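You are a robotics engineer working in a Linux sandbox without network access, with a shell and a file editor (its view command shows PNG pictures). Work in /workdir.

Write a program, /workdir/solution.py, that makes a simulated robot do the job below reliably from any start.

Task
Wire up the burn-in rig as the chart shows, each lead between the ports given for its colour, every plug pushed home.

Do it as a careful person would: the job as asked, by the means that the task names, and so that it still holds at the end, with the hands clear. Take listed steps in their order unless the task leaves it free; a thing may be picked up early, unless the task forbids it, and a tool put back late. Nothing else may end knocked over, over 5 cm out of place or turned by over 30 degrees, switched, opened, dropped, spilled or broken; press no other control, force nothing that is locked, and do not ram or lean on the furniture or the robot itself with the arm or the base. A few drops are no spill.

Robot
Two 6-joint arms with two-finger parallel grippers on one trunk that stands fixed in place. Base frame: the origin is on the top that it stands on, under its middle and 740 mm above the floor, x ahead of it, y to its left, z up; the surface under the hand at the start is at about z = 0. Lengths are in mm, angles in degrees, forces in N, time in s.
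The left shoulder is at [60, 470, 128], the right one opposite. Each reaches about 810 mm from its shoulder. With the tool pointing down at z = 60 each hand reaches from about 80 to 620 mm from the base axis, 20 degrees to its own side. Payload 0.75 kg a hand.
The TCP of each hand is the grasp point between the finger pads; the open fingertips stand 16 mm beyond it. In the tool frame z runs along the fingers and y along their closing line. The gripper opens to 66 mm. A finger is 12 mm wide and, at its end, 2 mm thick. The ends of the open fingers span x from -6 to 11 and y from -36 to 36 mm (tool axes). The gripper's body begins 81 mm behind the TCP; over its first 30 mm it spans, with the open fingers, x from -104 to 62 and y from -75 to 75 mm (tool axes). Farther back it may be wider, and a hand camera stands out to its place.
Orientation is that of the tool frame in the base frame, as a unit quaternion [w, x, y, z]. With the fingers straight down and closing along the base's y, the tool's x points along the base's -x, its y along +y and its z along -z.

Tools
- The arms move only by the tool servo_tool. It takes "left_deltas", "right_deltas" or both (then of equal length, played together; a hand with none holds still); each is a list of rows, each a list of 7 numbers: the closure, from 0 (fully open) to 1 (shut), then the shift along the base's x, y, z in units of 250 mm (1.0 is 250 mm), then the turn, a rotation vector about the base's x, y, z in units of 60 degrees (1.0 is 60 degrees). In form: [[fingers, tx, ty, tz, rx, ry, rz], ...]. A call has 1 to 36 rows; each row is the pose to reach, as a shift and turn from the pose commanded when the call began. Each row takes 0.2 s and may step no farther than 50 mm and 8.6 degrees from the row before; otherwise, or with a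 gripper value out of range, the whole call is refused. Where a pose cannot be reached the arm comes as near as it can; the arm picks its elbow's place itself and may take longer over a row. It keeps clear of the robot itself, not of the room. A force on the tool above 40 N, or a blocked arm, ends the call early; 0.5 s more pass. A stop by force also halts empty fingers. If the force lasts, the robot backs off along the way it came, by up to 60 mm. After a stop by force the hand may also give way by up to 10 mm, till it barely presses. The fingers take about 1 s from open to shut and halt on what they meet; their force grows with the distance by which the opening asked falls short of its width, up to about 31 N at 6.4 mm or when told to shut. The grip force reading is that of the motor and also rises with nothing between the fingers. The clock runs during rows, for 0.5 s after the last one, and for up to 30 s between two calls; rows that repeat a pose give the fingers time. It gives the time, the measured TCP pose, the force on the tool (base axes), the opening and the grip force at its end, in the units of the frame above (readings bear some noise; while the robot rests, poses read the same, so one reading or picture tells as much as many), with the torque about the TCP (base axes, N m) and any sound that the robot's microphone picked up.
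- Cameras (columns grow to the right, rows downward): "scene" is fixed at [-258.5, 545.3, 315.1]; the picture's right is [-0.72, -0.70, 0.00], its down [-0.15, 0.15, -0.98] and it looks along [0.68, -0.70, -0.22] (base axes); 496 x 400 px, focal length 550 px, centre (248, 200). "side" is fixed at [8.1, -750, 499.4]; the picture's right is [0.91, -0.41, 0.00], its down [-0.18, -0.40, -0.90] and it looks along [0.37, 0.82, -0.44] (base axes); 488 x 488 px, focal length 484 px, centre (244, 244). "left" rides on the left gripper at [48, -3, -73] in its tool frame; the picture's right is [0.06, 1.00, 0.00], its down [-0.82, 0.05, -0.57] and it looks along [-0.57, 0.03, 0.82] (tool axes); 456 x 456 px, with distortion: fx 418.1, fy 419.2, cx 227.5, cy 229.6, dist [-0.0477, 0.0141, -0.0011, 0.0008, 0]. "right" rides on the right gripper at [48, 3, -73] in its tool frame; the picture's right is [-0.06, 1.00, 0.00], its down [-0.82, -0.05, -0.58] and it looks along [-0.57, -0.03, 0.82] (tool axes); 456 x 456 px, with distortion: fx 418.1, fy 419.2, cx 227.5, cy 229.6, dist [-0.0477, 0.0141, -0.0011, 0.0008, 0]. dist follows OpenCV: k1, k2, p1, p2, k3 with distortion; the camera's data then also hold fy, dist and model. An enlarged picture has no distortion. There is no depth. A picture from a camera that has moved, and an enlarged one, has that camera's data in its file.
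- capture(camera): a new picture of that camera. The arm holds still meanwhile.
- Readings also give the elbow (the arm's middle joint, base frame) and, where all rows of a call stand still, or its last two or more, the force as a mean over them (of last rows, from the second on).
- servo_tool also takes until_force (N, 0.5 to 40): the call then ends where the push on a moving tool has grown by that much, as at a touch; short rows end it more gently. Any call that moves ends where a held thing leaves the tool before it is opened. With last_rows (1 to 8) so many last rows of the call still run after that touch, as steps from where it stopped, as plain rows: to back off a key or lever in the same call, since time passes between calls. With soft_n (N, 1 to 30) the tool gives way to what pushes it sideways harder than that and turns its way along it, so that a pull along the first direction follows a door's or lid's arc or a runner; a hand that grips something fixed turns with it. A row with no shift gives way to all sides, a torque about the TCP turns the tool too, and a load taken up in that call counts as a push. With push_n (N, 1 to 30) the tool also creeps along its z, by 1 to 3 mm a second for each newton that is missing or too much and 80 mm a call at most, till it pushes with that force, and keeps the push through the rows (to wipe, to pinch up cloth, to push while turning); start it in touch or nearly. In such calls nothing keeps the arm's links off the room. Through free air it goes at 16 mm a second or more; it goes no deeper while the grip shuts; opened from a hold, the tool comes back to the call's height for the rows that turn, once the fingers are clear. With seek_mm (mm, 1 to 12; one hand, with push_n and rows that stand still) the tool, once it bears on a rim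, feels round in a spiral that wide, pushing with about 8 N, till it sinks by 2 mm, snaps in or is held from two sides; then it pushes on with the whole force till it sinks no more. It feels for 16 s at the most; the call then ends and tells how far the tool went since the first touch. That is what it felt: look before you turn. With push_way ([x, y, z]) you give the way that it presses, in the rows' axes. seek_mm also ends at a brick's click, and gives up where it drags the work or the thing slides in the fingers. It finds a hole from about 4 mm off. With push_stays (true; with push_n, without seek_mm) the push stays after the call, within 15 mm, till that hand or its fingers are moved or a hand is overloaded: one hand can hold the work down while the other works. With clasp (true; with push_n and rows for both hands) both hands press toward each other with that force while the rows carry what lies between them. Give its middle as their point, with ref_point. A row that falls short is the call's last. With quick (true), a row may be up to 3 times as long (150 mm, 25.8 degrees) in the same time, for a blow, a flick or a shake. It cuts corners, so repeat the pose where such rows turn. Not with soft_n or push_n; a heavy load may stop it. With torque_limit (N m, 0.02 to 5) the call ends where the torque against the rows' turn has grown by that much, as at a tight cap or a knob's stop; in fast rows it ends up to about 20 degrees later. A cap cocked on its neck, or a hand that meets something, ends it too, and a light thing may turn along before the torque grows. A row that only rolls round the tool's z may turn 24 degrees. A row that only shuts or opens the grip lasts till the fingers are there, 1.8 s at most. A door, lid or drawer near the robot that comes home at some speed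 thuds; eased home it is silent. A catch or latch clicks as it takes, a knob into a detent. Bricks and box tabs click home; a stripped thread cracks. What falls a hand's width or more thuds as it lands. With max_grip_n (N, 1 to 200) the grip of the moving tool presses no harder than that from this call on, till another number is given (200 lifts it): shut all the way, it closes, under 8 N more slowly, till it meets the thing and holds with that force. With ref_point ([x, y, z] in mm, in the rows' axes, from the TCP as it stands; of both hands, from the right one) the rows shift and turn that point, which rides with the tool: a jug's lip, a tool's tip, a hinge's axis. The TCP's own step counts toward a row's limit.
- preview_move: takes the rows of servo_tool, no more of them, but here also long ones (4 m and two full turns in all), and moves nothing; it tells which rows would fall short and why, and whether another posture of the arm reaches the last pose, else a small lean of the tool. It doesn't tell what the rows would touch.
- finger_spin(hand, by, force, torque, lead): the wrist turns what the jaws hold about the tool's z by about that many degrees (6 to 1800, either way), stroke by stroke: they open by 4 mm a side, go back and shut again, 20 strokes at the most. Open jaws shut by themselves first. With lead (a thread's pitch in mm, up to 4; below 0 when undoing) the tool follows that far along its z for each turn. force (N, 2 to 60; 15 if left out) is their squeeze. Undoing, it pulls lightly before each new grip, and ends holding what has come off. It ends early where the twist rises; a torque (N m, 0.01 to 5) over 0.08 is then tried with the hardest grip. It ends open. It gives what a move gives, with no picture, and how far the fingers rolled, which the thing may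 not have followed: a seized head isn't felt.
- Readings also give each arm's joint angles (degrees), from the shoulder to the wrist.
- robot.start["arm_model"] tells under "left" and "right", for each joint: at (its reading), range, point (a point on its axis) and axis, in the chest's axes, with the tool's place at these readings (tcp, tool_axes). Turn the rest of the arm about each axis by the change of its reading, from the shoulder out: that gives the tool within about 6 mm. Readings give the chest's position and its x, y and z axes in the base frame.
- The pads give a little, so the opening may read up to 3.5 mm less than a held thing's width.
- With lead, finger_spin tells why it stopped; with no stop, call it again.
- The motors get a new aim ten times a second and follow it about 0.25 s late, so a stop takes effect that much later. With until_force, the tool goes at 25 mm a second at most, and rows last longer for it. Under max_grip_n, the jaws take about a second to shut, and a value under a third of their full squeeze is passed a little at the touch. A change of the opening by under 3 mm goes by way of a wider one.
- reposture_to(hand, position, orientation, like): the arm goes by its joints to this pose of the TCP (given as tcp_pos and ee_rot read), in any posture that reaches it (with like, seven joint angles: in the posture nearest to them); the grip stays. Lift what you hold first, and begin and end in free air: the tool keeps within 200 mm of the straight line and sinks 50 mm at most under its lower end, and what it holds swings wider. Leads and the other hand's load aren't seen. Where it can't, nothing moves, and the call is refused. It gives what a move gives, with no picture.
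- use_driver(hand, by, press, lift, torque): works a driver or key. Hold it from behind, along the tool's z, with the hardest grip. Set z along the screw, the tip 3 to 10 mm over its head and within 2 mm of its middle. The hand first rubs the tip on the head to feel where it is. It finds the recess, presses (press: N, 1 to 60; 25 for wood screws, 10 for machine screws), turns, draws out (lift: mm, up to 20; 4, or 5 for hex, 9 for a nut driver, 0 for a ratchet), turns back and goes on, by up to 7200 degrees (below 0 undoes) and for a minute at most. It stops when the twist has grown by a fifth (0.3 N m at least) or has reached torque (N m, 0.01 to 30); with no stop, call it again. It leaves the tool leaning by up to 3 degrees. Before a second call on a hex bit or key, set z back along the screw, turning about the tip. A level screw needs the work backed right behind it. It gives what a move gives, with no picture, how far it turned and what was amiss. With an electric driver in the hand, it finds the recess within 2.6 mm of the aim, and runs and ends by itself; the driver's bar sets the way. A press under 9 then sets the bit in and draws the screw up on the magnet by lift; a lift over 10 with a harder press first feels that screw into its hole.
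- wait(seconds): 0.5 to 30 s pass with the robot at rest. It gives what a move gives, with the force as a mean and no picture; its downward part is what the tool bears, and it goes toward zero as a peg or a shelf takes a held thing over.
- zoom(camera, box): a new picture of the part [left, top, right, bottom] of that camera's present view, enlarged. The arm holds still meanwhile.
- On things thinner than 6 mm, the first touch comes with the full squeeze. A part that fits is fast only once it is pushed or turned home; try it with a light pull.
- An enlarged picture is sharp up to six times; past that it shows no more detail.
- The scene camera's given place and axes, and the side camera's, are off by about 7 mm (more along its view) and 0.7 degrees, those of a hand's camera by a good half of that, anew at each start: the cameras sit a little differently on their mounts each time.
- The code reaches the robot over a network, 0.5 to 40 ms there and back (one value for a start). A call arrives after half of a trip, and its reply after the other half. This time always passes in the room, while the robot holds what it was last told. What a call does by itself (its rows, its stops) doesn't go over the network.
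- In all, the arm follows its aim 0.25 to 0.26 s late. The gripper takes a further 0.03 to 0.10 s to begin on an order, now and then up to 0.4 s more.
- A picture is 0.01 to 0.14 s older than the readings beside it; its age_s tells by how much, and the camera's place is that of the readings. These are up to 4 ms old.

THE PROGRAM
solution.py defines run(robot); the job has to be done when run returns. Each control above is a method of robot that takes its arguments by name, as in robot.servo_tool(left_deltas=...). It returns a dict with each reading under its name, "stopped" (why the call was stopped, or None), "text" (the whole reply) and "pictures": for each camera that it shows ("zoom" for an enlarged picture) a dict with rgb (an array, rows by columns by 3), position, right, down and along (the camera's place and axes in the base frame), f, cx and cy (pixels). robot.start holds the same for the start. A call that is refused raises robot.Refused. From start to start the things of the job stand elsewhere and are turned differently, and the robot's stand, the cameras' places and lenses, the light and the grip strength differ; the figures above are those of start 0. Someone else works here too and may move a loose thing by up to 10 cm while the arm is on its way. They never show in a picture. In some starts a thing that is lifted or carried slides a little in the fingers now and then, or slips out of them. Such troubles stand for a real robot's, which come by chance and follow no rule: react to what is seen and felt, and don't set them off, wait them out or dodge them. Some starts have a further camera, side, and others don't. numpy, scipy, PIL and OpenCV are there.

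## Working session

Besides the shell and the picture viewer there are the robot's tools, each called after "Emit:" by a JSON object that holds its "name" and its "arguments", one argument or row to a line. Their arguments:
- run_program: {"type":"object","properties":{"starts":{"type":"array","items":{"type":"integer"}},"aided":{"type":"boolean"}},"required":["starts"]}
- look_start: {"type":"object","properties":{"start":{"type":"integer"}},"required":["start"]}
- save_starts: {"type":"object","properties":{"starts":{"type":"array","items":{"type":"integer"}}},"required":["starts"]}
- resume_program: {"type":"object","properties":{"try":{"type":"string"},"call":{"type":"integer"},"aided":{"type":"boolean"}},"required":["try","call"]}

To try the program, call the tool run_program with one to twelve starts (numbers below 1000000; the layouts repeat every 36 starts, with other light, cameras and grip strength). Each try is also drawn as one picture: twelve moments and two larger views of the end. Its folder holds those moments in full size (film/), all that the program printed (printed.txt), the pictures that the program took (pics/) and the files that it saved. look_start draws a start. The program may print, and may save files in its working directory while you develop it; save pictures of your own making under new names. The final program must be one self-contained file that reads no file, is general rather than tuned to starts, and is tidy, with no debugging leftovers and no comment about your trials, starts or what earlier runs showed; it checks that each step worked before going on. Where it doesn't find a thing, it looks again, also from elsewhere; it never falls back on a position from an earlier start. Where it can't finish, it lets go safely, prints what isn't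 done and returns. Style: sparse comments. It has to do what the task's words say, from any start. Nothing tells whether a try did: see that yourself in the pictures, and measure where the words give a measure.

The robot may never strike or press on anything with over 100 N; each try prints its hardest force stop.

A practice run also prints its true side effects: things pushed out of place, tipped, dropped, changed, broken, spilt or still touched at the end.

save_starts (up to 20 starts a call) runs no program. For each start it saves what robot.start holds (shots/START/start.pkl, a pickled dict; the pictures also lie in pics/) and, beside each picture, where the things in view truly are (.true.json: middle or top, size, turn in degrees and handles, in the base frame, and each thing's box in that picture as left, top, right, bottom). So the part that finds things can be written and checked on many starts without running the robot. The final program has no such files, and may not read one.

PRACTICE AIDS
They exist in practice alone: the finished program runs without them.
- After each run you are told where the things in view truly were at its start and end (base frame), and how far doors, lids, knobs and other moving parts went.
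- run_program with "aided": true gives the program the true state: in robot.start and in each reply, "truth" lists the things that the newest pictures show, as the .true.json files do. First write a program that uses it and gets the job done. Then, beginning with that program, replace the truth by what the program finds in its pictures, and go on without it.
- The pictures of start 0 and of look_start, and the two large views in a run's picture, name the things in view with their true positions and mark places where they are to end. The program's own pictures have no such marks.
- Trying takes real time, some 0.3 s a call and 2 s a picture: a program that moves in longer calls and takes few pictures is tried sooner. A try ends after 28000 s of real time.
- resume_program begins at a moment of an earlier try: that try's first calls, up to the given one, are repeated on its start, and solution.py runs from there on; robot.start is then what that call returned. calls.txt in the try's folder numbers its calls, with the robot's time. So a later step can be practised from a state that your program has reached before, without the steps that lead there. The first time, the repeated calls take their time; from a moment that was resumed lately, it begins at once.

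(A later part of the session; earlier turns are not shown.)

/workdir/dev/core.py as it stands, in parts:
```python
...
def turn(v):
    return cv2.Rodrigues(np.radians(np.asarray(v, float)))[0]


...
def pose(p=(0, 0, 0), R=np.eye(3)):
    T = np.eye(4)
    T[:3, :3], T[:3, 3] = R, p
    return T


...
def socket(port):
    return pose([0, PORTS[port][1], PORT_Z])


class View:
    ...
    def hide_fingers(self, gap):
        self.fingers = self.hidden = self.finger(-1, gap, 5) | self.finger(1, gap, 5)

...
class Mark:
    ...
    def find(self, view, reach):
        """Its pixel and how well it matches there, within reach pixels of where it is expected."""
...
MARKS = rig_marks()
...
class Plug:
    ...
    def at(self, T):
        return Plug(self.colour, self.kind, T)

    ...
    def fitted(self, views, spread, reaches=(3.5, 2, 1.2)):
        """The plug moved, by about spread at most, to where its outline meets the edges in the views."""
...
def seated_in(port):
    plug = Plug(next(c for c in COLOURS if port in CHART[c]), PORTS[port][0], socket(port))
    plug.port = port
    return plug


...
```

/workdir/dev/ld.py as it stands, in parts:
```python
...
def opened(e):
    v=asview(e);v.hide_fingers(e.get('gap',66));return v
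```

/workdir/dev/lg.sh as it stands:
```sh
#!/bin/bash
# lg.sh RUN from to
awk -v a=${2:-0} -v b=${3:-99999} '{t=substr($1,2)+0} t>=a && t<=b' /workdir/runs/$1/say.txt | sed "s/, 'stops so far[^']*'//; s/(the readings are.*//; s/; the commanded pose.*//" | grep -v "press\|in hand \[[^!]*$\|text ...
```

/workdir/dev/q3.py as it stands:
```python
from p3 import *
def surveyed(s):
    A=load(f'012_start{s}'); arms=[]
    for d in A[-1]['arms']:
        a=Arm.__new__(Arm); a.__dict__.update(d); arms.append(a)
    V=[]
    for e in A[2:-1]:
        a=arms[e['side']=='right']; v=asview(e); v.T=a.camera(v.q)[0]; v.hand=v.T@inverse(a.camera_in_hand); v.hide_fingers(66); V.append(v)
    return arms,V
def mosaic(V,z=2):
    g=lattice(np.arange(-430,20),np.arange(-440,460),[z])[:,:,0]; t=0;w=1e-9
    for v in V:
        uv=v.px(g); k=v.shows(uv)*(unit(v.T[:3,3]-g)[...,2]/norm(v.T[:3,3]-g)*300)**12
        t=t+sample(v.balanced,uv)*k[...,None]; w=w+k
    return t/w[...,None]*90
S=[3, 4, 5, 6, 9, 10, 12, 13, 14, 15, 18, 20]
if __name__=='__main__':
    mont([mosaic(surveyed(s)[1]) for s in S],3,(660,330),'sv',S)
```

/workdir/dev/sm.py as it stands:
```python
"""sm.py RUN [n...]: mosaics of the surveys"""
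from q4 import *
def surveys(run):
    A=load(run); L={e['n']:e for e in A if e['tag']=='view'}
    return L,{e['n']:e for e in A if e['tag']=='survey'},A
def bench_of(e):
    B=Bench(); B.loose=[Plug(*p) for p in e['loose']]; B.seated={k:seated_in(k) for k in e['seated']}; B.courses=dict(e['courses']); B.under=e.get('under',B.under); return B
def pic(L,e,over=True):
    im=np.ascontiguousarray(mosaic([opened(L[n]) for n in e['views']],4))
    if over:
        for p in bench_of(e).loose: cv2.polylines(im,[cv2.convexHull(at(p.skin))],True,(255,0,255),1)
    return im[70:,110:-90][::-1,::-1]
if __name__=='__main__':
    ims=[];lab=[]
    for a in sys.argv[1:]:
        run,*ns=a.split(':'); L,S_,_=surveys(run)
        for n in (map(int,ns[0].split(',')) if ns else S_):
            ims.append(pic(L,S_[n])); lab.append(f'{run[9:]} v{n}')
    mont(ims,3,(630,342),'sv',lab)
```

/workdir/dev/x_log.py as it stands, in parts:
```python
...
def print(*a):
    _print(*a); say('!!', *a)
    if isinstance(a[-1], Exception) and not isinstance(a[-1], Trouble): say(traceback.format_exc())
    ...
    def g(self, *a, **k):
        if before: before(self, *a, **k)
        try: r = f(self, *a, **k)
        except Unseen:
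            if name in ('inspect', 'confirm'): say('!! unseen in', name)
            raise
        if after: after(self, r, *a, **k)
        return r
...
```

```bash
cd /workdir; dev/lg.sh 017_start2 | grep -v "  seen\|  grip\|  under" | cut -c1-170 | head -150
```

```text
[35s v11] begin [-416.1   82.4   -4. ]
[59s v20] survey blac(-102,119,-13) blac(-108,159,-14) reda(-113,-9,-9) redc(-118,-55,-9) yela(-71,260,15) yelc(-85,221,20) blua(-66,-92,-14) bluc(-76,-137,-14) grek(-47,
[59s v20] PLAN grek(-47,20,-3) DOCK A SENSE park outlook 7.8 real 110
[87s v23]   pick tilt 25 yaw -3 low 0.8 gap 23.0 run 0 back 0 cost 0.0 harm 0.0
[101s v24]   LAY grek(-83,71,12,m0.00)
[129s v33] survey blac(-102,119,-13) blac(-107,159,-15) reda(-114,-9,-8) redc(-119,-55,-8) yela(-70,260,15) yelc(-84,221,20) blua(-67,-91,-14) bluc(-77,-137,-14) grek(-82
[129s v33] PLAN blac(-107,159,-15) SUPPLY OUT  outlook 5.6 real 209
[148s v36]   pick tilt 25 yaw -15 low 0.8 gap 24.0 run 0 back 0 cost 0.0 harm 0.0
[170s v38]   SEATED SUPPLY OUT 1
[173s v38] PLAN blac(-110,106,-47,m0.00) HUB DC  outlook 5.0 real 274
[184s v41]   pick tilt 25 yaw -17 low 0.8 gap 24.0 run 0 back 0 cost 0.0 harm 0.0
[206s v43]   SEATED HUB DC 2
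[234s v52] survey reda(-113,-9,-9) redc(-118,-55,-8) yela(-71,263,-4) yelc(-54,236,-21) blua(-67,-92,-14) bluc(-76,-137,-14) grek(-82,71,9) grek(-50,-26,-4) whik(-61,-243
[234s v52] PLAN yelc(-54,236,-21) DOCK B IN park outlook 5.4 real 380
[254s v55]   pick tilt 25 yaw -21 low 0.8 gap 19.7 run 0 back 0 cost 1.9 harm 0.8
[269s v56]   LAY yelc(-89,117,-17,m0.00)
[296s v65] survey reda(-114,-9,-9) redc(-118,-55,-9) yela(-68,263,1) yelc(-91,125,-47) blua(-66,-92,-14) bluc(-76,-137,-14) grek(-51,-26,-5) grek(-82,71,9) whik(-72,-198,
[296s v65] PLAN reda(-114,-9,-9) HUB 1  outlook 3.3 real 485
[314s v68]   pick tilt 25 yaw -9 low 0.8 gap 29.0 run 0 back 0 cost 0.0 harm 0.0
[339s v70]   SEATED HUB 1 3
[342s v70] PLAN redc(-127,-71,-51,m0.00) DOCK A IN  outlook 2.8 real 584
[355s v73]   pick tilt 25 yaw -52 low 0.8 gap 25.0 run 0 back 0 cost 0.0 harm 0.0
[376s v75]   SEATED DOCK A IN 4
[404s v84] survey yela(-68,261,6) yelc(-67,162,-18) blua(-66,-92,-14) bluc(-76,-137,-14) grek(-27,67,-70) grek(-10,81,-81) whik(-60,-243,13) whik(-71,-198,13)
[404s v84] PLAN whik(-60,-243,13) LOGGER B  outlook 4.4 real 680
[421s v87]   pick tilt 25 yaw 14 low 0.8 gap 23.0 run 0 back 0 cost 0.0 harm 0.0
[447s v89]   SEATED LOGGER B 5
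[450s v89] PLAN whik(-82,-183,52,m0.00) DOCK B SENSE  outlook 4.0 real 747
[459s v92]   pick tilt 25 yaw 12 low 0.8 gap 23.0 run 0 back 0 cost 0.0 harm 0.0
[484s v94]   SEATED DOCK B SENSE 6
[512s v103] survey yela(-68,261,6) yelc(-66,161,-17) blua(-66,-92,-14) bluc(-76,-137,-13) grek(-27,67,-68) grek(-10,81,-82)
[512s v103] PLAN grek(-27,67,-68) LOGGER A  outlook 4.3 real 845
[529s v106]   pick tilt 3 yaw -67 low 4.1 gap 17.7 run 0 back 0 cost 1.9 harm 0.0
[539s v107] !! Trying again: the fingers closed to 0.0 mm on the green plug
[569s v116] survey yela(-68,261,7) yelc(-65,161,-18) blua(-67,-92,-14) bluc(-76,-137,-13) grek(-26,66,-66) grek(-10,81,-83)
[569s v116] PLAN grek(-26,66,-66) LOGGER A  outlook 4.4 real 920
[586s v119]   pick tilt 3 yaw -65 low 4.1 gap 17.7 run 0 back 0 cost 1.9 harm 0.0
[596s v120] !! Trying again: the fingers closed to 0.0 mm on the green plug
[625s v129] survey yela(-69,261,6) yelc(-66,161,-17) blua(-66,-92,-14) bluc(-75,-137,-12) grek(-24,67,-62) grek(-11,81,-79)
[625s v129] PLAN grek(-24,67,-62) LOGGER A  outlook 4.3 real 986
[642s v132]   pick tilt 3 yaw 119 low 0.8 gap 17.0 run 0 back 0 cost 3.1 harm 0.0 BOOT
[656s v133]   NUDGE
[658s v133]   LAY grek(-51,47,-61,m0.00)
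[688s v142] survey yela(-69,261,6) yelc(-66,161,-18) blua(-66,-92,-14) bluc(-75,-137,-12) grek(-51,46,-64) grek(-17,78,-63)
[688s v142] PLAN grek(-51,46,-64) LOGGER A  outlook 5.1 real 1052
[705s v145]   pick tilt 15 yaw -63 low 0.8 gap 23.0 run 0 back 0 cost 0.1 harm 0.0
[732s v147]   SEATED LOGGER A 7
[735s v147] PLAN grek(-11,120,48,m0.00) DOCK A SENSE  outlook 5.2 real 1116
[747s v150] !! unseen in inspect
[774s v159] survey yela(-68,261,6) yelc(-66,161,-18) blua(-67,-91,-14) bluc(-77,-137,-12,m0.60) grek(-38,31,24)
[774s v159] PLAN grek(-38,31,24) DOCK A SENSE  outlook 7.0 real 1168
[790s v162]   pick tilt 25 yaw 23 low 11.9 gap 11.7 run 0 back 15 cost 6.5 harm 4.1 BOOT
[798s v163]   NUDGE
[800s v163]   LAY grek(-76,64,23,m0.00)
[828s v172] survey yela(-68,261,6) yelc(-66,161,-18) blua(-66,-91,-14) bluc(-76,-137,-13) grek(-87,62,45)
[828s v172] PLAN grek(-87,62,45) DOCK A SENSE  outlook 3.3 real 1243
[846s v175]   pick tilt 25 yaw 45 low 0.9 gap 23.0 run 0 back 0 cost 0.0 harm 0.0
[869s v177]   SEATED DOCK A SENSE 8
[896s v186] survey yela(-69,261,6) yelc(-66,162,-18) blua(-66,-92,-14) bluc(-75,-136,-16)
[896s v186] PLAN yelc(-66,162,-18) DOCK B IN  outlook 3.0 real 1331
[911s v189]   pick tilt 25 yaw -18 low 1.5 gap 21.5 run 0 back 23.5 cost 1.5 harm 0.8
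[928s v190]   LAY yelc(-64,55,-21,m0.00)
[956s v199] survey yela(-63,262,35) yelc(-79,71,-47) blua(-66,-92,-14) bluc(-75,-137,-15)
[956s v199] PLAN yela(-63,262,35) HUB 2  outlook 1.6 real 1423
[973s v202]   pick tilt 25 yaw 36 low 0.8 gap 29.0 run 0 back 0 cost 0.8 harm 0.8
[996s v204]   SEATED HUB 2 9
[1000s v204] PLAN yelc(-87,65,-71,m0.00) DOCK B IN  outlook 1.4 real 1481
[1013s v207]   pick tilt 15 yaw -48 low 2.5 gap 25.0 run 0 back 0 cost 0.1 harm 0.0
[1041s v209]   SEATED DOCK B IN 10
[1069s v218] survey blua(-66,-91,-14) bluc(-74,-137,-15)
[1069s v218] PLAN blua(-66,-91,-14) HUB 3  outlook 1.0 real 1596
[1085s v221]   pick tilt 25 yaw -14 low 0.8 gap 29.0 run 0 back 0 cost 0.0 harm 0.0
[1115s v223]   SEATED HUB 3 11
[1118s v223] PLAN bluc(-80,-143,-37,m0.00) LOGGER USB  outlook 0.8 real 1720
[1129s v226]   pick tilt 15 yaw -23 low 0.8 gap 23.0 run 35 back 0 cost 1.3 harm 0.0
[1155s v228]   SEATED LOGGER USB 12
[1158s v228] check
[1176s v234]   port DOCK B IN x -0.30 m0.29 f0.01 !!
[1192s v238]   port HUB DC x 0.34 m0.62 f0.93 !!
[1198s v240]   port HUB 2 x 0.21 m0.64 f0.98 !!
[1205s v242]   port SUPPLY OUT x -0.81 m0.37 f0.00 !!
[1205s v242] checked False
[1229s v251] survey blac(-9,248,9) yelc(-14,-73,-9)
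[1229s v251] PLAN blac(-9,248,9) SUPPLY OUT  outlook 0.1 real 1881
[1247s v254]   pick tilt 25 yaw 10 low 18.6 gap 24.0 run 0 back 28.0 cost 0.3 harm 0.0
[1256s v255]   text None ['heard: pop']
[1267s v256]   SEATED SUPPLY OUT 11
[1270s v256] check
[1289s v262]   port HUB 3 x 0.92 m0.52 f0.96 !!
[1305s v266]   port DOCK B IN x -1.65 m0.23 f0.00 !!
[1318s v270] checked False
[1343s v279] survey yelc(-15,-72,-16) blua(-15,68,-0)
[1343s v279] PLAN blua(-15,68,-0) HUB 3  outlook 1.1 real 2031
[1359s v282]   pick tilt 25 yaw -0 low 21.9 gap 29.0 run 0 back 28.0 cost 0.3 harm 0.0
[1371s v283]   text None ['heard: pop']
[1388s v284]   SEATED HUB 3 11
[1391s v284] check
[1394s v284]   text None ['heard: pop, pop']
[1410s v290]   port DOCK B IN x -1.48 m0.22 f0.00 !!
[1426s v294]   port HUB DC x -1.24 m0.51 f0.95 !!
[1432s v296]   port HUB 2 x 0.00 m0.00 f0.00 !!
[1432s v296]   port HUB 3 x 0.60 m0.67 f1.00 !!
[1438s v298]   port SUPPLY OUT x -0.51 m0.23 f0.37 !!
[1438s v298] checked False
[1438s v298] check
[1444s v300]   port SUPPLY OUT x -0.36 m0.26 f0.39 !!
[1451s v302]   port HUB DC x -0.92 m0.50 f0.96 !!
[1457s v304]   port HUB 2 x 0.00 m0.00 f0.00 !!
[1473s v308]   port DOCK B IN x -1.36 m0.24 f0.01 !!
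[1486s v312] checked False
[1529s v324] survey blac(-32,251,89) blac(-16,192,4) yela(-26,-48,-69) yelc(-14,-72,-15)
[1529s v324] PLAN yela(-26,-48,-69) HUB 2 park outlook 3.1 real 2344
[1542s v327]   pick tilt 32 yaw -68 low 11.2 gap 27.0 run 0 back 28.0 cost 17.6 harm 17.0
[1554s v328]   NUDGE
[1556s v328]   LAY yela(-52,-81,-71,m-0.02)
[1605s v340] survey blac(-16,191,5) blac(-38,242,96) yela(-43,-50,-66) yelc(-14,-74,-11)
[1605s v340] PLAN yela(-43,-50,-66) HUB 2 park outlook 2.8 real 2470
[1619s v343]   pick tilt 25 yaw -66 low 15.0 gap 17.0 run 0 back 15 cost 7.4 harm 5.8 BOOT
[1629s v344]   NUDGE
[1631s v344]   LAY yela(-71,-81,-67,m-0.00)
[1661s v353] survey blac(-17,191,5) blac(-54,230,107) yela(-49,-44,-19,EDGE) yelc(-14,-75,-5)
[1661s v353] PLAN blac(-54,230,107) SUPPLY OUT  outlook 2.1 real 2565
[1678s v356]   pick tilt 25 yaw 106 low 1.4 gap 22.0 run 0 back 0 cost 0.1 harm 0.0
[1701s v358]   SEATED SUPPLY OUT 9
[1704s v358] PLAN blac(-16,186,-5,m0.00) HUB DC  outlook 3.0 real 2648
[1714s v361]   pick tilt 25 yaw 2 low 11.7 gap 24.0 run 0 back 33.0 cost 0.7 harm 0.0
[1724s v362]   text None ['heard: pop']
[1728s v363]   in hand [0. 0. 0. 0. 0. 0.] !! unsure 
[1729s v363]   !! NOT SEATED HUB DC 9
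[1734s v363]   LAY blac(-50,202,-14,m0.00)
[1737s v363] check
[1743s v365]   port SUPPLY OUT x -0.32 m0.58 f0.96 !!
[1749s v367]   port HUB DC x -0.32 m0.21 f0.00 !!
[1755s v369]   port HUB 2 x 0.00 m0.00 f0.00 !!
[1766s v371]   port DOCK A IN x 0.25 m0.53 f1.00 !!
[1766s v371]   port DOCK A SENSE x -1.12 m0.80 f1.00 !!
[1786s v374]   port DOCK B IN x -2.74 m0.14 f0.00 !!
[1799s v378] checked False
[1824s v387] survey blac(-58,203,-1) blac(-9,251,3,m0.56) redc(-13,17,-3) yela(-32,-40,-36,EDGE,m0.62) yelc(-14,-70,-24)
[1824s v387] PLAN redc(-13,17,-3) DOCK A IN  outlook 3.7 real 2831
[1847s v390]   pick tilt 25 yaw -3 low 20.4 gap 25.0 run 0 back 23.5 cost 0.3 harm 0.0
[1859s v391]   text None ['heard: pop']
[1860s v391]   text stopped in row 2 (right hand): the held thing left the tool
[1860s v391] !! Trying again: the right arm was stopped: stopped in row 2 (right hand): the held thing left the tool
[1863s v391] check
[1882s v397]   port DOCK B IN x -2.94 m0.14 f0.00 !!
[1888s v399]   port DOCK A IN x -2.33 m0.12 f0.07 !!
[1898s v401]   port HUB DC x -0.59 m0.22 f0.00 !!
[1904s v403]   port HUB 2 x 0.00 m0.00 f0.00 !!
[1910s v405]   port SUPPLY OUT x -0.20 m0.66 f0.96 !!
```

```bash
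cd /workdir; for s in 3 10 30; do echo "== $s"; dev/lg.sh 017_start$s | grep "!!\|check\|pop\|END\|NUDGE\|SEATED.* 12" | cut -c1-150; done; cd dev; cat r6.py; python3 r6.py 017_start2:233,234,241,242,237,238
```

```text
== 3
[422s v82]   !! push failed
[525s v100] !! unseen in inspect
[665s v127] !! Trying again: the fingers closed to 0.0 mm on the yellow plug
[729s v140]   NUDGE
[730s v140] !! Trying again: the left arm was stopped: stopped in row 3 (left hand): the held thing left the tool
[792s v153] !! Trying again: the fingers closed to 0.0 mm on the yellow plug
[855s v166]   NUDGE
[1140s v215] !! unseen in inspect
[1289s v246] !! unseen in inspect
[1438s v277] !! unseen in inspect
[1503s v291]   SEATED LOGGER B 12
[1506s v291] check
[1525s v297]   port DOCK B IN x 0.15 m0.58 f1.00 !!
[1541s v301]   port HUB DC x 0.24 m0.64 f0.95 !!
[1553s v305] checked False
[1603s v318]   text None ['heard: pop']
[1616s v319]   SEATED DOCK B IN 12
[1620s v319] check
[1638s v325]   port DOCK B IN x 0.43 m0.65 f1.00 !!
[1654s v329]   port HUB DC x 0.09 m0.69 f0.94 !!
[1667s v333]   port SUPPLY OUT x 2.01 m0.64 f0.95 !!
[1667s v333] checked True
[1667s v333] check
[1673s v335]   port SUPPLY OUT x 1.52 m0.69 f0.93 !!
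[1679s v337]   port HUB DC x -0.02 m0.69 f0.94 !!
[1702s v343]   port DOCK B IN x 0.44 m0.61 f1.00 !!
[1714s v347] checked True
[1717s v347] END real 2972
== 10
[423s v88]   NUDGE
[428s v88]   text None ['heard: pop']
[428s v88] check
[434s v90]   port LOGGER USB x 2.71 m0.19 f0.00 !!
[434s v90]   port LOGGER A x 0.00 m0.00 f0.00 !!
[441s v92]   port LOGGER B x -0.41 m0.11 f0.00 !!
[447s v94]   port DOCK B IN x 0.00 m0.00 f0.00 !!
[447s v94]   port DOCK B SENSE x -1.79 m0.21 f0.00 !!
[453s v96]   port DOCK A IN x -2.30 m0.12 f0.04 !!
[453s v96]   port DOCK A SENSE x 0.00 m0.00 f0.00 !!
[463s v98]   port HUB 1 x -1.33 m0.24 f0.00 !!
[473s v100]   port HUB 2 x 0.00 m0.00 f0.00 !!
[473s v100]   port HUB 3 x 0.00 m0.00 f0.00 !!
[483s v102] checked False
[540s v115]   text None ['heard: pop']
[556s v116] check
[562s v118]   port SUPPLY OUT x 1.71 m0.67 f0.97 !!
[577s v122]   port HUB 2 x 0.00 m0.00 f0.00 !!
[577s v122]   port HUB 3 x 0.00 m0.00 f0.00 !!
[584s v124]   port DOCK A IN x -2.63 m0.12 f0.05 !!
[584s v124]   port DOCK A SENSE x 0.00 m0.00 f0.00 !!
[590s v126]   port DOCK B IN x 0.00 m0.00 f0.00 !!
[590s v126]   port DOCK B SENSE x -1.72 m0.19 f0.00 !!
[596s v128]   port LOGGER USB x 2.58 m0.16 f0.00 !!
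[596s v128]   port LOGGER A x 0.00 m0.00 f0.00 !!
[603s v130]   port LOGGER B x -0.71 m0.15 f0.00 !!
[603s v130] checked False
[801s v167] !! Trying again: the fingers closed to 3.2 mm on the green plug
[885s v184] !! unseen in inspect
[1097s v228] !! unseen in inspect
[1271s v261]   SEATED LOGGER B 12
[1275s v261] check
[1280s v263]   port LOGGER USB x -0.22 m0.67 f1.00 !!
[1330s v275]   port SUPPLY OUT x 1.81 m0.70 f0.97 !!
[1330s v275] checked True
[1333s v275] END real 1835
== 30
[228s v46]   !! push failed
[422s v81] survey reda(-93,-12,-7) redc(-97,-57,-7) yela(-89,230,10) yelc(-94,163,5) grek(-51,194,14) grek(-42,153,14) whik(-118,-259,-31) whik(-95,-2
[475s v89] !! unseen in inspect
[543s v107] survey reda(-93,-11,-7) redc(-97,-57,-7) yela(-89,230,9) yelc(-94,164,6) grek(-51,195,14) grek(-43,153,15) whik(-94,-219,-31) !! missing [
[639s v127] survey reda(-93,-12,-7) redc(-96,-58,-4) yela(-89,230,10) yelc(-94,164,5) grek(-51,195,14) grek(-43,153,15) !! missing ['black']
[744s v149] survey reda(-93,-11,-7) redc(-97,-57,-6) yela(-88,230,7) yelc(-94,163,8) grek(-52,194,17) grek(-186,-84,-74) !! missing ['black']
[1000s v196] survey yela(-89,230,8) yelc(-93,161,2) grek(-191,-48,-55) grek(-157,-6,-37) !! missing ['black']
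[1052s v204] !! unseen in inspect
[1120s v222] survey yela(-89,230,7) yelc(-93,162,3) grek(-132,-16,52) !! missing ['black']
[1400s v273]   SEATED DOCK B IN 12
[1403s v273] check
[1409s v275]   port LOGGER USB x 0.01 m0.51 f1.00 !!
[1443s v285]   port HUB 3 x -0.26 m0.31 f0.13 !!
[1450s v287] checked False
[1497s v300]   text None ['heard: pop']
[1517s v301] check
[1557s v313]   port HUB 3 x -0.47 m0.29 f0.89 !!
[1563s v315] checked False
[1572s v318] !! unseen in inspect
[1626s v331]   text None ['heard: pop']
[1642s v332]   SEATED HUB 3 12
[1646s v332] check
[1686s v344]   port LOGGER USB x 0.61 m0.66 f1.00 !!
[1692s v346] checked True
[1692s v346] check
[1739s v360] checked True
[1742s v360] END real 2457
from sm import *
ims=[];lab=[]
for a in sys.argv[1:]:
    run,ns=a.split(':'); L={e['n']:e for e in load(run if '_' in run else '013_start'+run) if e['tag']=='view'}
    for n in ns.split(','): ims.append(L[int(n)]['rgb']); lab.append(f'{run[-2:]} v{n}')
mont(ims,5,380,'sv',lab)
```

View /workdir/v/sv.png

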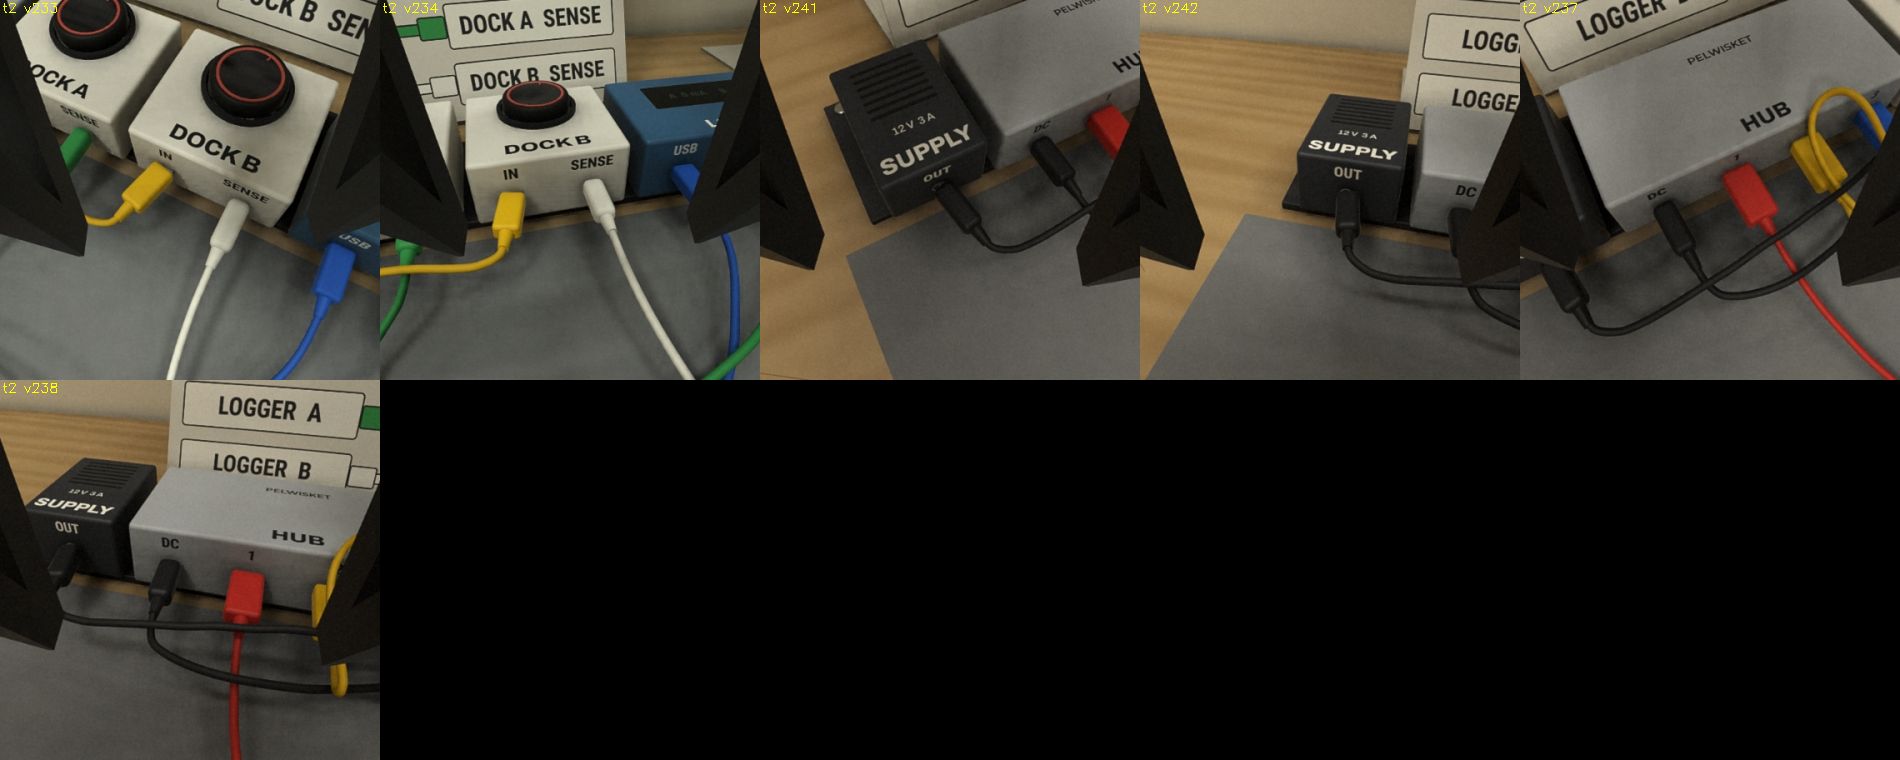

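```bash
cd /workdir; dev/lg.sh 017_start10 300 560 | grep -v "  port" | cut -c1-220; cat dev/q4.py | head -40; cat dev/vis.py
```

```text
[307s v69]   grip 15.9 low 0.5
[320s v70]   SEATED HUB 1 3
[323s v70] PLAN redc(-101,-74,-44,m0.00) DOCK A IN  outlook 0.7 real 501
[338s v73]   seen right red usb-c [-92.6, -58.6, 4.3] y-44 r2 p1 m0.97 f1.00
[338s v73]   pick tilt 25 yaw -44 low 0.8 gap 25.0 run 0 back 0 cost 0.0 harm 0.0
[347s v74]   grip 11.7 low -0.3
[366s v75]   SEATED DOCK A IN 4
[394s v84] survey yela(-38,316,-3) yelc(-71,283,-2) blua(-44,-108,-8) bluc(-53,-151,-14) grek(-131,95,-22) grek(-148,52,-22) whik(-101,-247,-11) whik(-110,-292,-12)
[394s v84]   under gre<red:0/2
[394s v84] PLAN grek(-148,52,-22) LOGGER A park outlook 2.2 real 608
[412s v87]   seen right green jack [-147.9, 52.5, 4.3] y-20 r2 p-1 m0.80 f0.93
[412s v87]   pick tilt 25 yaw -20 low 0.8 gap 17.7 run 0 back 31.5 cost 4.2 harm 2.9
[421s v88]   grip 9.9 low 1.7
[423s v88]   NUDGE
[425s v88]   LAY grek(-201,38,-20,m0.00)
[428s v88]   text None ['heard: pop']
[428s v88] check
[483s v102] checked False
[508s v111] survey reda(-14,148,12) redc(-32,15,1) yela(-38,316,-3) yelc(-71,283,-2) blua(-44,-108,-8) bluc(-53,-151,-14) grek(-187,37,-26) grek(-132,95,-22,m0.62) whik(-101,-247,-11) whik(-110,-292,-
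[508s v111]   under gre<red:1/1
[508s v111] PLAN reda(-14,148,12) HUB 1  outlook 1.8 real 767
[530s v114]   seen left red usb-a [-16.1, 148.4, 24.5] y12 r-0 p-0 m0.98 f1.00
[530s v114]   pick tilt 25 yaw 12 low 19.8 gap 29.0 run 0 back 28.0 cost 0.3 harm 0.0
[538s v115]   grip 15.9 low 20.7
[540s v115]   text None ['heard: pop']
[552s v116]   SEATED HUB 1 3
[556s v116] check
from q3 import *
def at(p): return np.rint(np.asarray(p)[...,1::-1]+[440,430]).astype(np.int32)
def overlay(im,B):
    im=np.ascontiguousarray(im)
    for c,p in B.courses.items():
        for q in at(p): cv2.circle(im,tuple(q),3,RGB[c],1)
    for p in B.plugs(): cv2.polylines(im,[cv2.convexHull(at(p.skin))],True,(255,0,255),1)
    return im
if __name__=='__main__':
  ims=[]
  for s in S:
    arms,V=surveyed(s); B=Bench(); J=Job.__new__(Job); J.arms=arms; t=time.time(); B.note(V,[-200,10],460); t1=time.time(); B.follow_cables(V); t2=time.time()
    im=overlay(mosaic(V),B)
    L=[int(norm(np.diff(B.courses[c],axis=0)).sum()) for c in B.courses]; ab=B.above; seq=[]; mis=B.missing()
    while B.loose:
        p,port=B.next_move(lambda *m: J.direct_arm(*m) is not None, dict.fromkeys(PORTS,0)); cr=B.crowding(p,p); B.take(p); B.put(p.at(socket(port)),port); seq.append(f'{p.colour[:3]}{PORTS[port][1]:.0f}'+(f'({cr:.1f})' if cr>.5 else ''))
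    for c,p in B.courses.items(): cv2.polylines(im,[at(p)],False,RGB[c],1,cv2.LINE_AA)
    print(s,mis,L,ab,f'{t1-t:.1f} {t2-t1:.1f} {time.time()-t2:.1f}\n    ',*seq)
    ims.append(im)
  mont(ims,3,(660,330),'sv',S)
import numpy as np, cv2
def mont(ims, cols, size, f, labels=None, flip=True):
    T=[]
    for i,im in enumerate(ims):
        if im.ndim==2: im=np.dstack([im]*3)
        im=np.clip(im,0,255).astype(np.uint8)
        if flip: im=im[::-1,::-1]
        im=np.ascontiguousarray(im[:,:,::-1])
        if size:
            sz=size if isinstance(size,tuple) else (size,size)
            im=cv2.resize(im,sz,interpolation=cv2.INTER_AREA if sz[1]<im.shape[0] else cv2.INTER_CUBIC)
        cv2.putText(im,str(labels[i] if labels is not None else i),(2,12),0,0.45,(0,255,255),1);T.append(im)
    while len(T)%cols: T.append(T[0]*0)
    cv2.imwrite('/workdir/v/'+f+'.png',np.vstack([np.hstack(T[i:i+cols]) for i in range(0,len(T),cols)]))
```

```bash
cd /workdir/dev; python3 r6.py 017_start10:85,86,87,88,96; cp ../v/sv.png ../v/a.png; python3 sm.py 017_start2:20,33,52,65,84,142,159,186,199,218 017_start10:84,111
```

```text
(no output)
```

View /workdir/v/a.png

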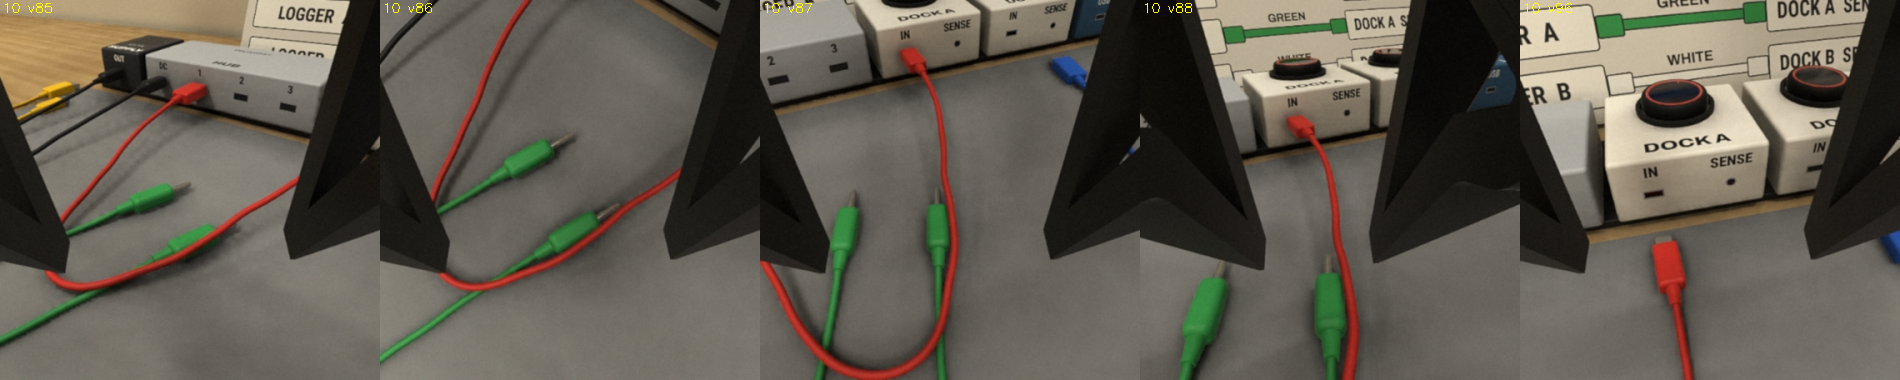

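View /workdir/v/sv.png

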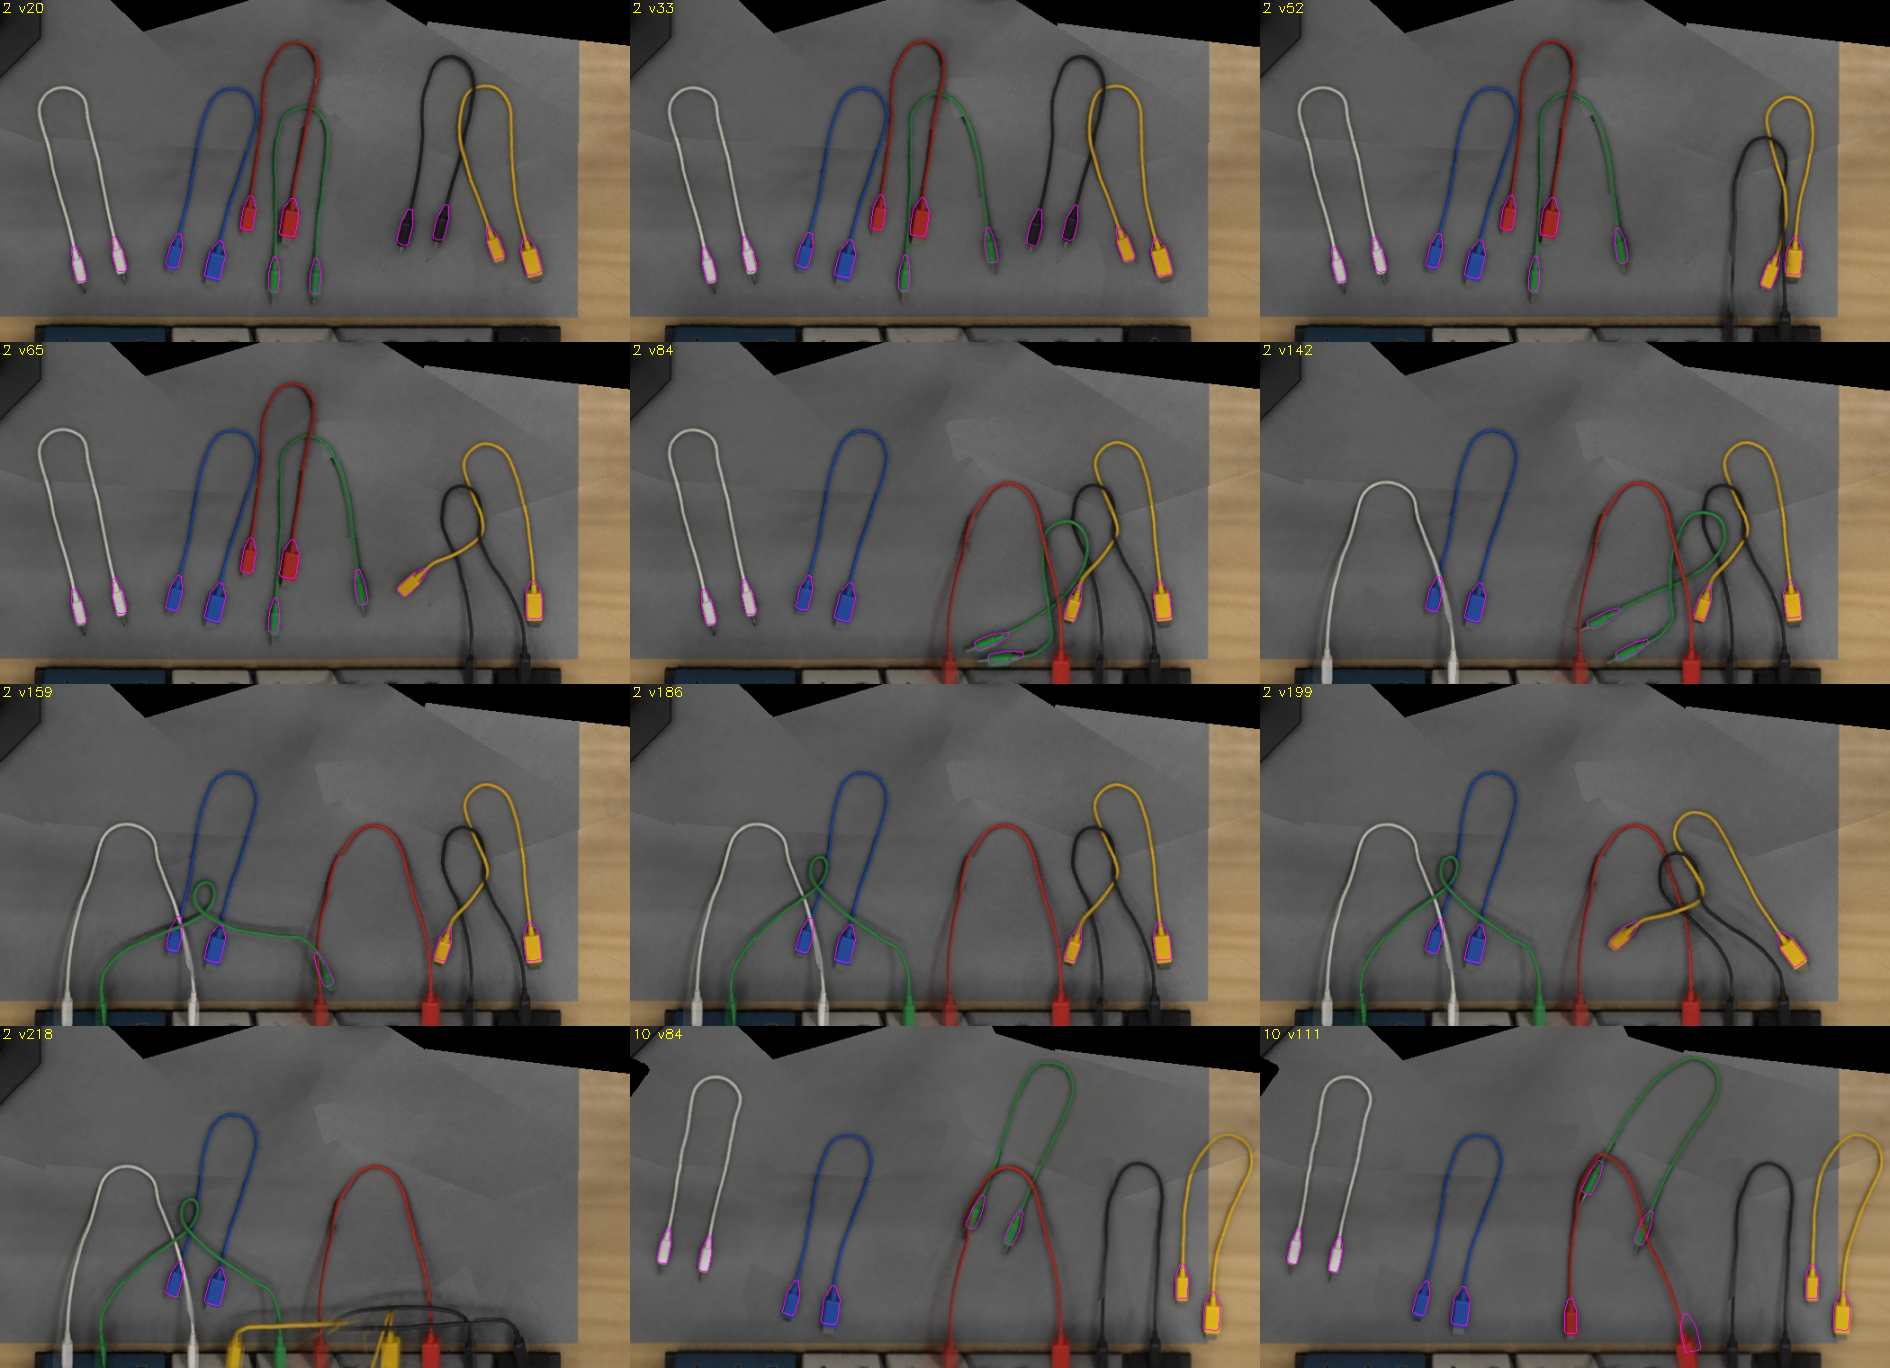

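```bash
cd /workdir; for s in 2 3 10; do grep -B4 "closed to\|held thing left" runs/017_start$s/say.txt | grep -v "text\|^--" | cut -c1-170; done; cd dev; cat > t1.py <<'EOF'
from sm import *
def sighted(port, views):
    home = seated_in(port)
    guesses = (home.at(home.T @ pose(x * X, turn(Z * yaw))) for x in (0, -6) for yaw in (0, -12, 12, -22, 22))
    return max((g.fitted(views, [2, 1, 1, 3, 4, 5]) for g in guesses), key=lambda p: p.score)
for run in sys.argv[1:]:
    L,S_,A=surveys(run); out=[]
    for e in A:
        if e['tag']=='check' and e['n']<400:
            V=[opened(L[n]) for n in e['views']]
            for v in V: v.hide_fingers(66)
            p=sighted(e['port'],V); m=next(m for m in MARKS if m.name==e['port']); h=max(m.find(v,4)[1] for v in V)
            if p.score<.7 or h>.5 or abs(p.T[0,3])>.8: out.append(f"v{e['n']} {e['port']} d{(p.T[:3,3]-socket(e['port'])[:3,3]).round(1)} y{p.yaw:.0f} m{p.match:.2f} f{p.fill:.2f} h{h:.2f}")
    print(run,*out,sep='\n')
EOF
grep -n "def opened" -A8 q*.py r*.py vis.py | head -12; (python3 t1.py 017_start2 017_start3 > o1.txt &  python3 t1.py 017_start10 017_start30 > o2.txt; wait); cat o1.txt o2.txt
```

```text
[529s v106]   seen right green jack [-27.1, 66.4, 5.3] y-67 r-3 p1 m0.96 f1.00
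[529s v106]   pick tilt 3 yaw -67 low 4.1 gap 17.7 run 0 back 0 cost 1.9 harm 0.0
[538s v107]   down [-30.4  67.6  20.5] [ 1.9  1.7  4.5  0.8 -0.7  0.1] [2.  3.1 7.5]
[539s v107]   grip 0.0 low 9.4
[539s v107] !! Trying again: the fingers closed to 0.0 mm on the green plug
[586s v119]   seen right green jack [-26.1, 66.1, 5.0] y-65 r-3 p1 m0.99 f1.00
[586s v119]   pick tilt 3 yaw -65 low 4.1 gap 17.7 run 0 back 0 cost 1.9 harm 0.0
[595s v120]   down [-29.5  67.1  20.5] [ 2.2  1.3  4.9  0.6 -0.3  0.1] [2.1 3.5 6.3]
[596s v120]   grip 0.0 low 9.8
[596s v120] !! Trying again: the fingers closed to 0.0 mm on the green plug
[1847s v390]   pick tilt 25 yaw -3 low 20.4 gap 25.0 run 0 back 23.5 cost 0.3 harm 0.0
[1856s v391]   down [-16.8  17.4  38.6] [ 0.8 -0.3 -0.1  0.1 -0.1 -0.2] [-1.7 -3.   0.7]
[1857s v391]   grip 12.0 low 20.2
[1860s v391] !! Trying again: the right arm was stopped: stopped in row 2 (right hand): the held thing left the tool; the commanded pose is now the measured one
[655s v126]   seen left yellow usb-c [-118.8, 203.6, 5.5] y-33 r-0 p-6 m0.95 f1.00
[655s v126]   pick tilt 25 yaw -33 low 1.3 gap 19.7 run 0 back 0 cost 2.3 harm 1.5
[664s v127]   down [-123.3  203.4   19.5] [ 2.5 -3.   8.2 -0.8 -0.8 -0.1] [-7.3  6.  16.5]
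[665s v127]   grip 0.0 low 8.8
[665s v127] !! Trying again: the fingers closed to 0.0 mm on the yellow plug
[718s v139]   pick tilt 25 yaw -27 low 3.4 gap 11.7 run 0 back 15 cost 2.8 harm 0.5 BOOT
[727s v140]   down [-136.3  208.6   21.6] [ 1.  -3.3  4.1 -0.7 -0.5 -0. ] [-5.4  1.2  9.7]
[728s v140]   grip 1.5 low 4.3
[729s v140]   NUDGE
[730s v140] !! Trying again: the left arm was stopped: stopped in row 3 (left hand): the held thing left the tool; the commanded pose is now the measured one
[781s v152]   seen left yellow usb-c [-121.9, 204.9, 5.6] y-25 r3 p-5 m0.91 f1.00
[781s v152]   pick tilt 25 yaw -25 low 1.0 gap 21.5 run 0 back 0 cost 2.2 harm 1.5
[791s v153]   down [-121.4  202.7   19.1] [ 2.8 -2.9  8.2 -0.9 -1.  -0.1] [-8.5  5.5 17.8]
[792s v153]   grip 0.0 low 8.6
[792s v153] !! Trying again: the fingers closed to 0.0 mm on the yellow plug
[785s v166]   seen right green jack [-179.1, 49.6, 4.8] y-20 r10 p-1 m0.80 f0.99
[785s v166]   pick tilt 25 yaw -20 low 0.8 gap 23.0 run -35 back 31.5 cost 1.4 harm 0.0
[793s v167]   down [-215.4   62.7   19. ] [-0.1 -0.3  0.3  0.1 -0.3  0.1] [0.  1.7 1.7]
[801s v167]   grip 3.2 low -0.3
[801s v167] !! Trying again: the fingers closed to 3.2 mm on the green plug
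017_start2
v236 DOCK A SENSE d[ 0.1 -0.1 -0.4] y-1 m0.92 f1.00 h0.59
v264 DOCK A SENSE d[ 0.4 -0.1 -0.3] y-1 m0.96 f1.00 h0.51
v266 DOCK B IN d[-1.3  1.   0.4] y-16 m0.98 f1.00 h0.57
v290 DOCK B IN d[-1.6  0.9  0.7] y-16 m0.85 f1.00 h0.54
v294 HUB DC d[-1.9 -0.1 -0.7] y5 m0.93 f0.94 h0.00
v296 HUB 2 d[0. 0. 0.] y0 m0.00 f0.00 h0.98
v298 SUPPLY OUT d[-0.2  1.  -0.5] y-15 m0.29 f0.39 h0.93
v300 SUPPLY OUT d[ 0.   0.9 -1.5] y15 m0.35 f0.41 h0.95
v302 HUB DC d[-2.2 -0.2 -0.7] y5 m0.86 f0.94 h0.00
v304 HUB 2 d[0. 0. 0.] y0 m0.00 f0.00 h0.98
v304 HUB 3 d[ 0.2 -0.1  0.5] y1 m0.99 f1.00 h0.57
v308 DOCK B IN d[-1.   1.  -0.1] y-16 m0.86 f1.00 h0.56
v365 SUPPLY OUT d[ 0.5 -2.2 -0.5] y2 m0.71 f0.97 h0.40
v367 HUB DC d[-2.  -2.   0.7] y-22 m0.16 f0.00 h0.99
v369 HUB 2 d[0. 0. 0.] y0 m0.00 f0.00 h0.99
v369 HUB 3 d[-0.1 -0.1  0.8] y1 m0.98 f1.00 h0.62
v371 DOCK A SENSE d[-1.5  0.3  0.8] y-1 m0.86 f1.00 h0.00
v374 DOCK B IN d[-1.9  1.7  0.8] y-22 m0.89 f1.00 h0.57
v393 LOGGER A d[-0.8  0.2  1.2] y-1 m0.97 f1.00 h0.06
v397 DOCK B IN d[-2.5  1.8  0.8] y-22 m0.97 f1.00 h0.55
v399 DOCK A IN d[-3.9 -0.6  1.1] y17 m0.13 f0.16 h0.99
017_start3
v301 HUB DC d[ 0.8 -0.5 -0.8] y-1 m0.74 f0.95 h0.00
v305 SUPPLY OUT d[ 3.4 -0.3  0.7] y0 m0.77 f0.93 h0.06
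v329 HUB DC d[ 0.8 -0.3 -0.7] y-1 m0.74 f0.95 h0.50
v333 SUPPLY OUT d[ 3.6 -0.3  0.9] y0 m0.75 f0.97 h0.00
v335 SUPPLY OUT d[ 3.7 -0.2  0.6] y1 m0.77 f0.95 h0.00
v337 HUB DC d[-0.2 -0.6 -0.1] y-1 m0.71 f0.95 h0.00
v345 LOGGER USB d[0.8 0.  1. ] y0 m0.86 f1.00 h0.00
017_start10
v90 LOGGER USB d[-7.2  0.3 -0.6] y-11 m0.14 f0.03 h0.90
v90 LOGGER A d[0. 0. 0.] y0 m0.00 f0.00 h0.93
v92 LOGGER B d[-1.2 -1.1  0.5] y-2 m0.16 f0.00 h0.89
v94 DOCK B IN d[0. 0. 0.] y0 m0.00 f0.00 h0.97
v94 DOCK B SENSE d[-1.7  1.2 -0.5] y-17 m0.24 f0.00 h0.98
v96 DOCK A IN d[-3.9 -0.2  0.9] y17 m0.13 f0.08 h0.99
v96 DOCK A SENSE d[0. 0. 0.] y0 m0.00 f0.00 h0.99
v98 HUB 1 d[-1.6 -0.7  0.9] y12 m0.96 f1.00 h0.00
v100 HUB 2 d[0. 0. 0.] y0 m0.00 f0.00 h1.00
v100 HUB 3 d[0. 0. 0.] y0 m0.00 f0.00 h0.99
v102 SUPPLY OUT d[ 3.2 -0.5  0.6] y-1 m0.70 f0.98 h0.06
v118 SUPPLY OUT d[3.4 0.2 0.8] y0 m0.76 f0.99 h0.00
v122 HUB 2 d[0. 0. 0.] y0 m0.00 f0.00 h0.99
v122 HUB 3 d[0. 0. 0.] y0 m0.00 f0.00 h0.99
v124 DOCK A IN d[-4.4  0.5  1. ] y16 m0.12 f0.10 h0.99
v124 DOCK A SENSE d[0. 0. 0.] y0 m0.00 f0.00 h0.99
v126 DOCK B IN d[0. 0. 0.] y0 m0.00 f0.00 h0.98
v126 DOCK B SENSE d[-1.3  1.3 -1. ] y-16 m0.21 f0.00 h0.99
v128 LOGGER USB d[-7.1  0.6 -0.5] y-11 m0.13 f0.03 h0.90
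v128 LOGGER A d[0. 0. 0.] y0 m0.00 f0.00 h0.91
v130 LOGGER B d[-0.4 -1.  -0.1] y-2 m0.17 f0.00 h0.94
v275 SUPPLY OUT d[ 3.2 -0.1  0.8] y-0 m0.76 f0.98 h0.00
017_start30
v283 HUB DC d[ 1.1 -0.  -0.8] y-0 m0.95 f0.96 h0.00
v285 HUB 2 d[-1.2  0.1  1. ] y1 m0.95 f1.00 h0.00
v285 HUB 3 d[-1.1  0.6  0.9] y-8 m0.99 f1.00 h0.00
v311 HUB DC d[ 1.   0.1 -0.7] y0 m0.94 f0.95 h0.00
v313 HUB 2 d[-1.   0.1  0.7] y1 m0.93 f1.00 h0.00
v313 HUB 3 d[-1.3  0.7  0.9] y-8 m0.99 f1.00 h0.00
v336 HUB DC d[ 0.9  0.1 -0.5] y-0 m0.94 f0.94 h0.00
v358 HUB 2 d[-0.8  0.3  0.5] y1 m0.94 f1.00 h0.00
```

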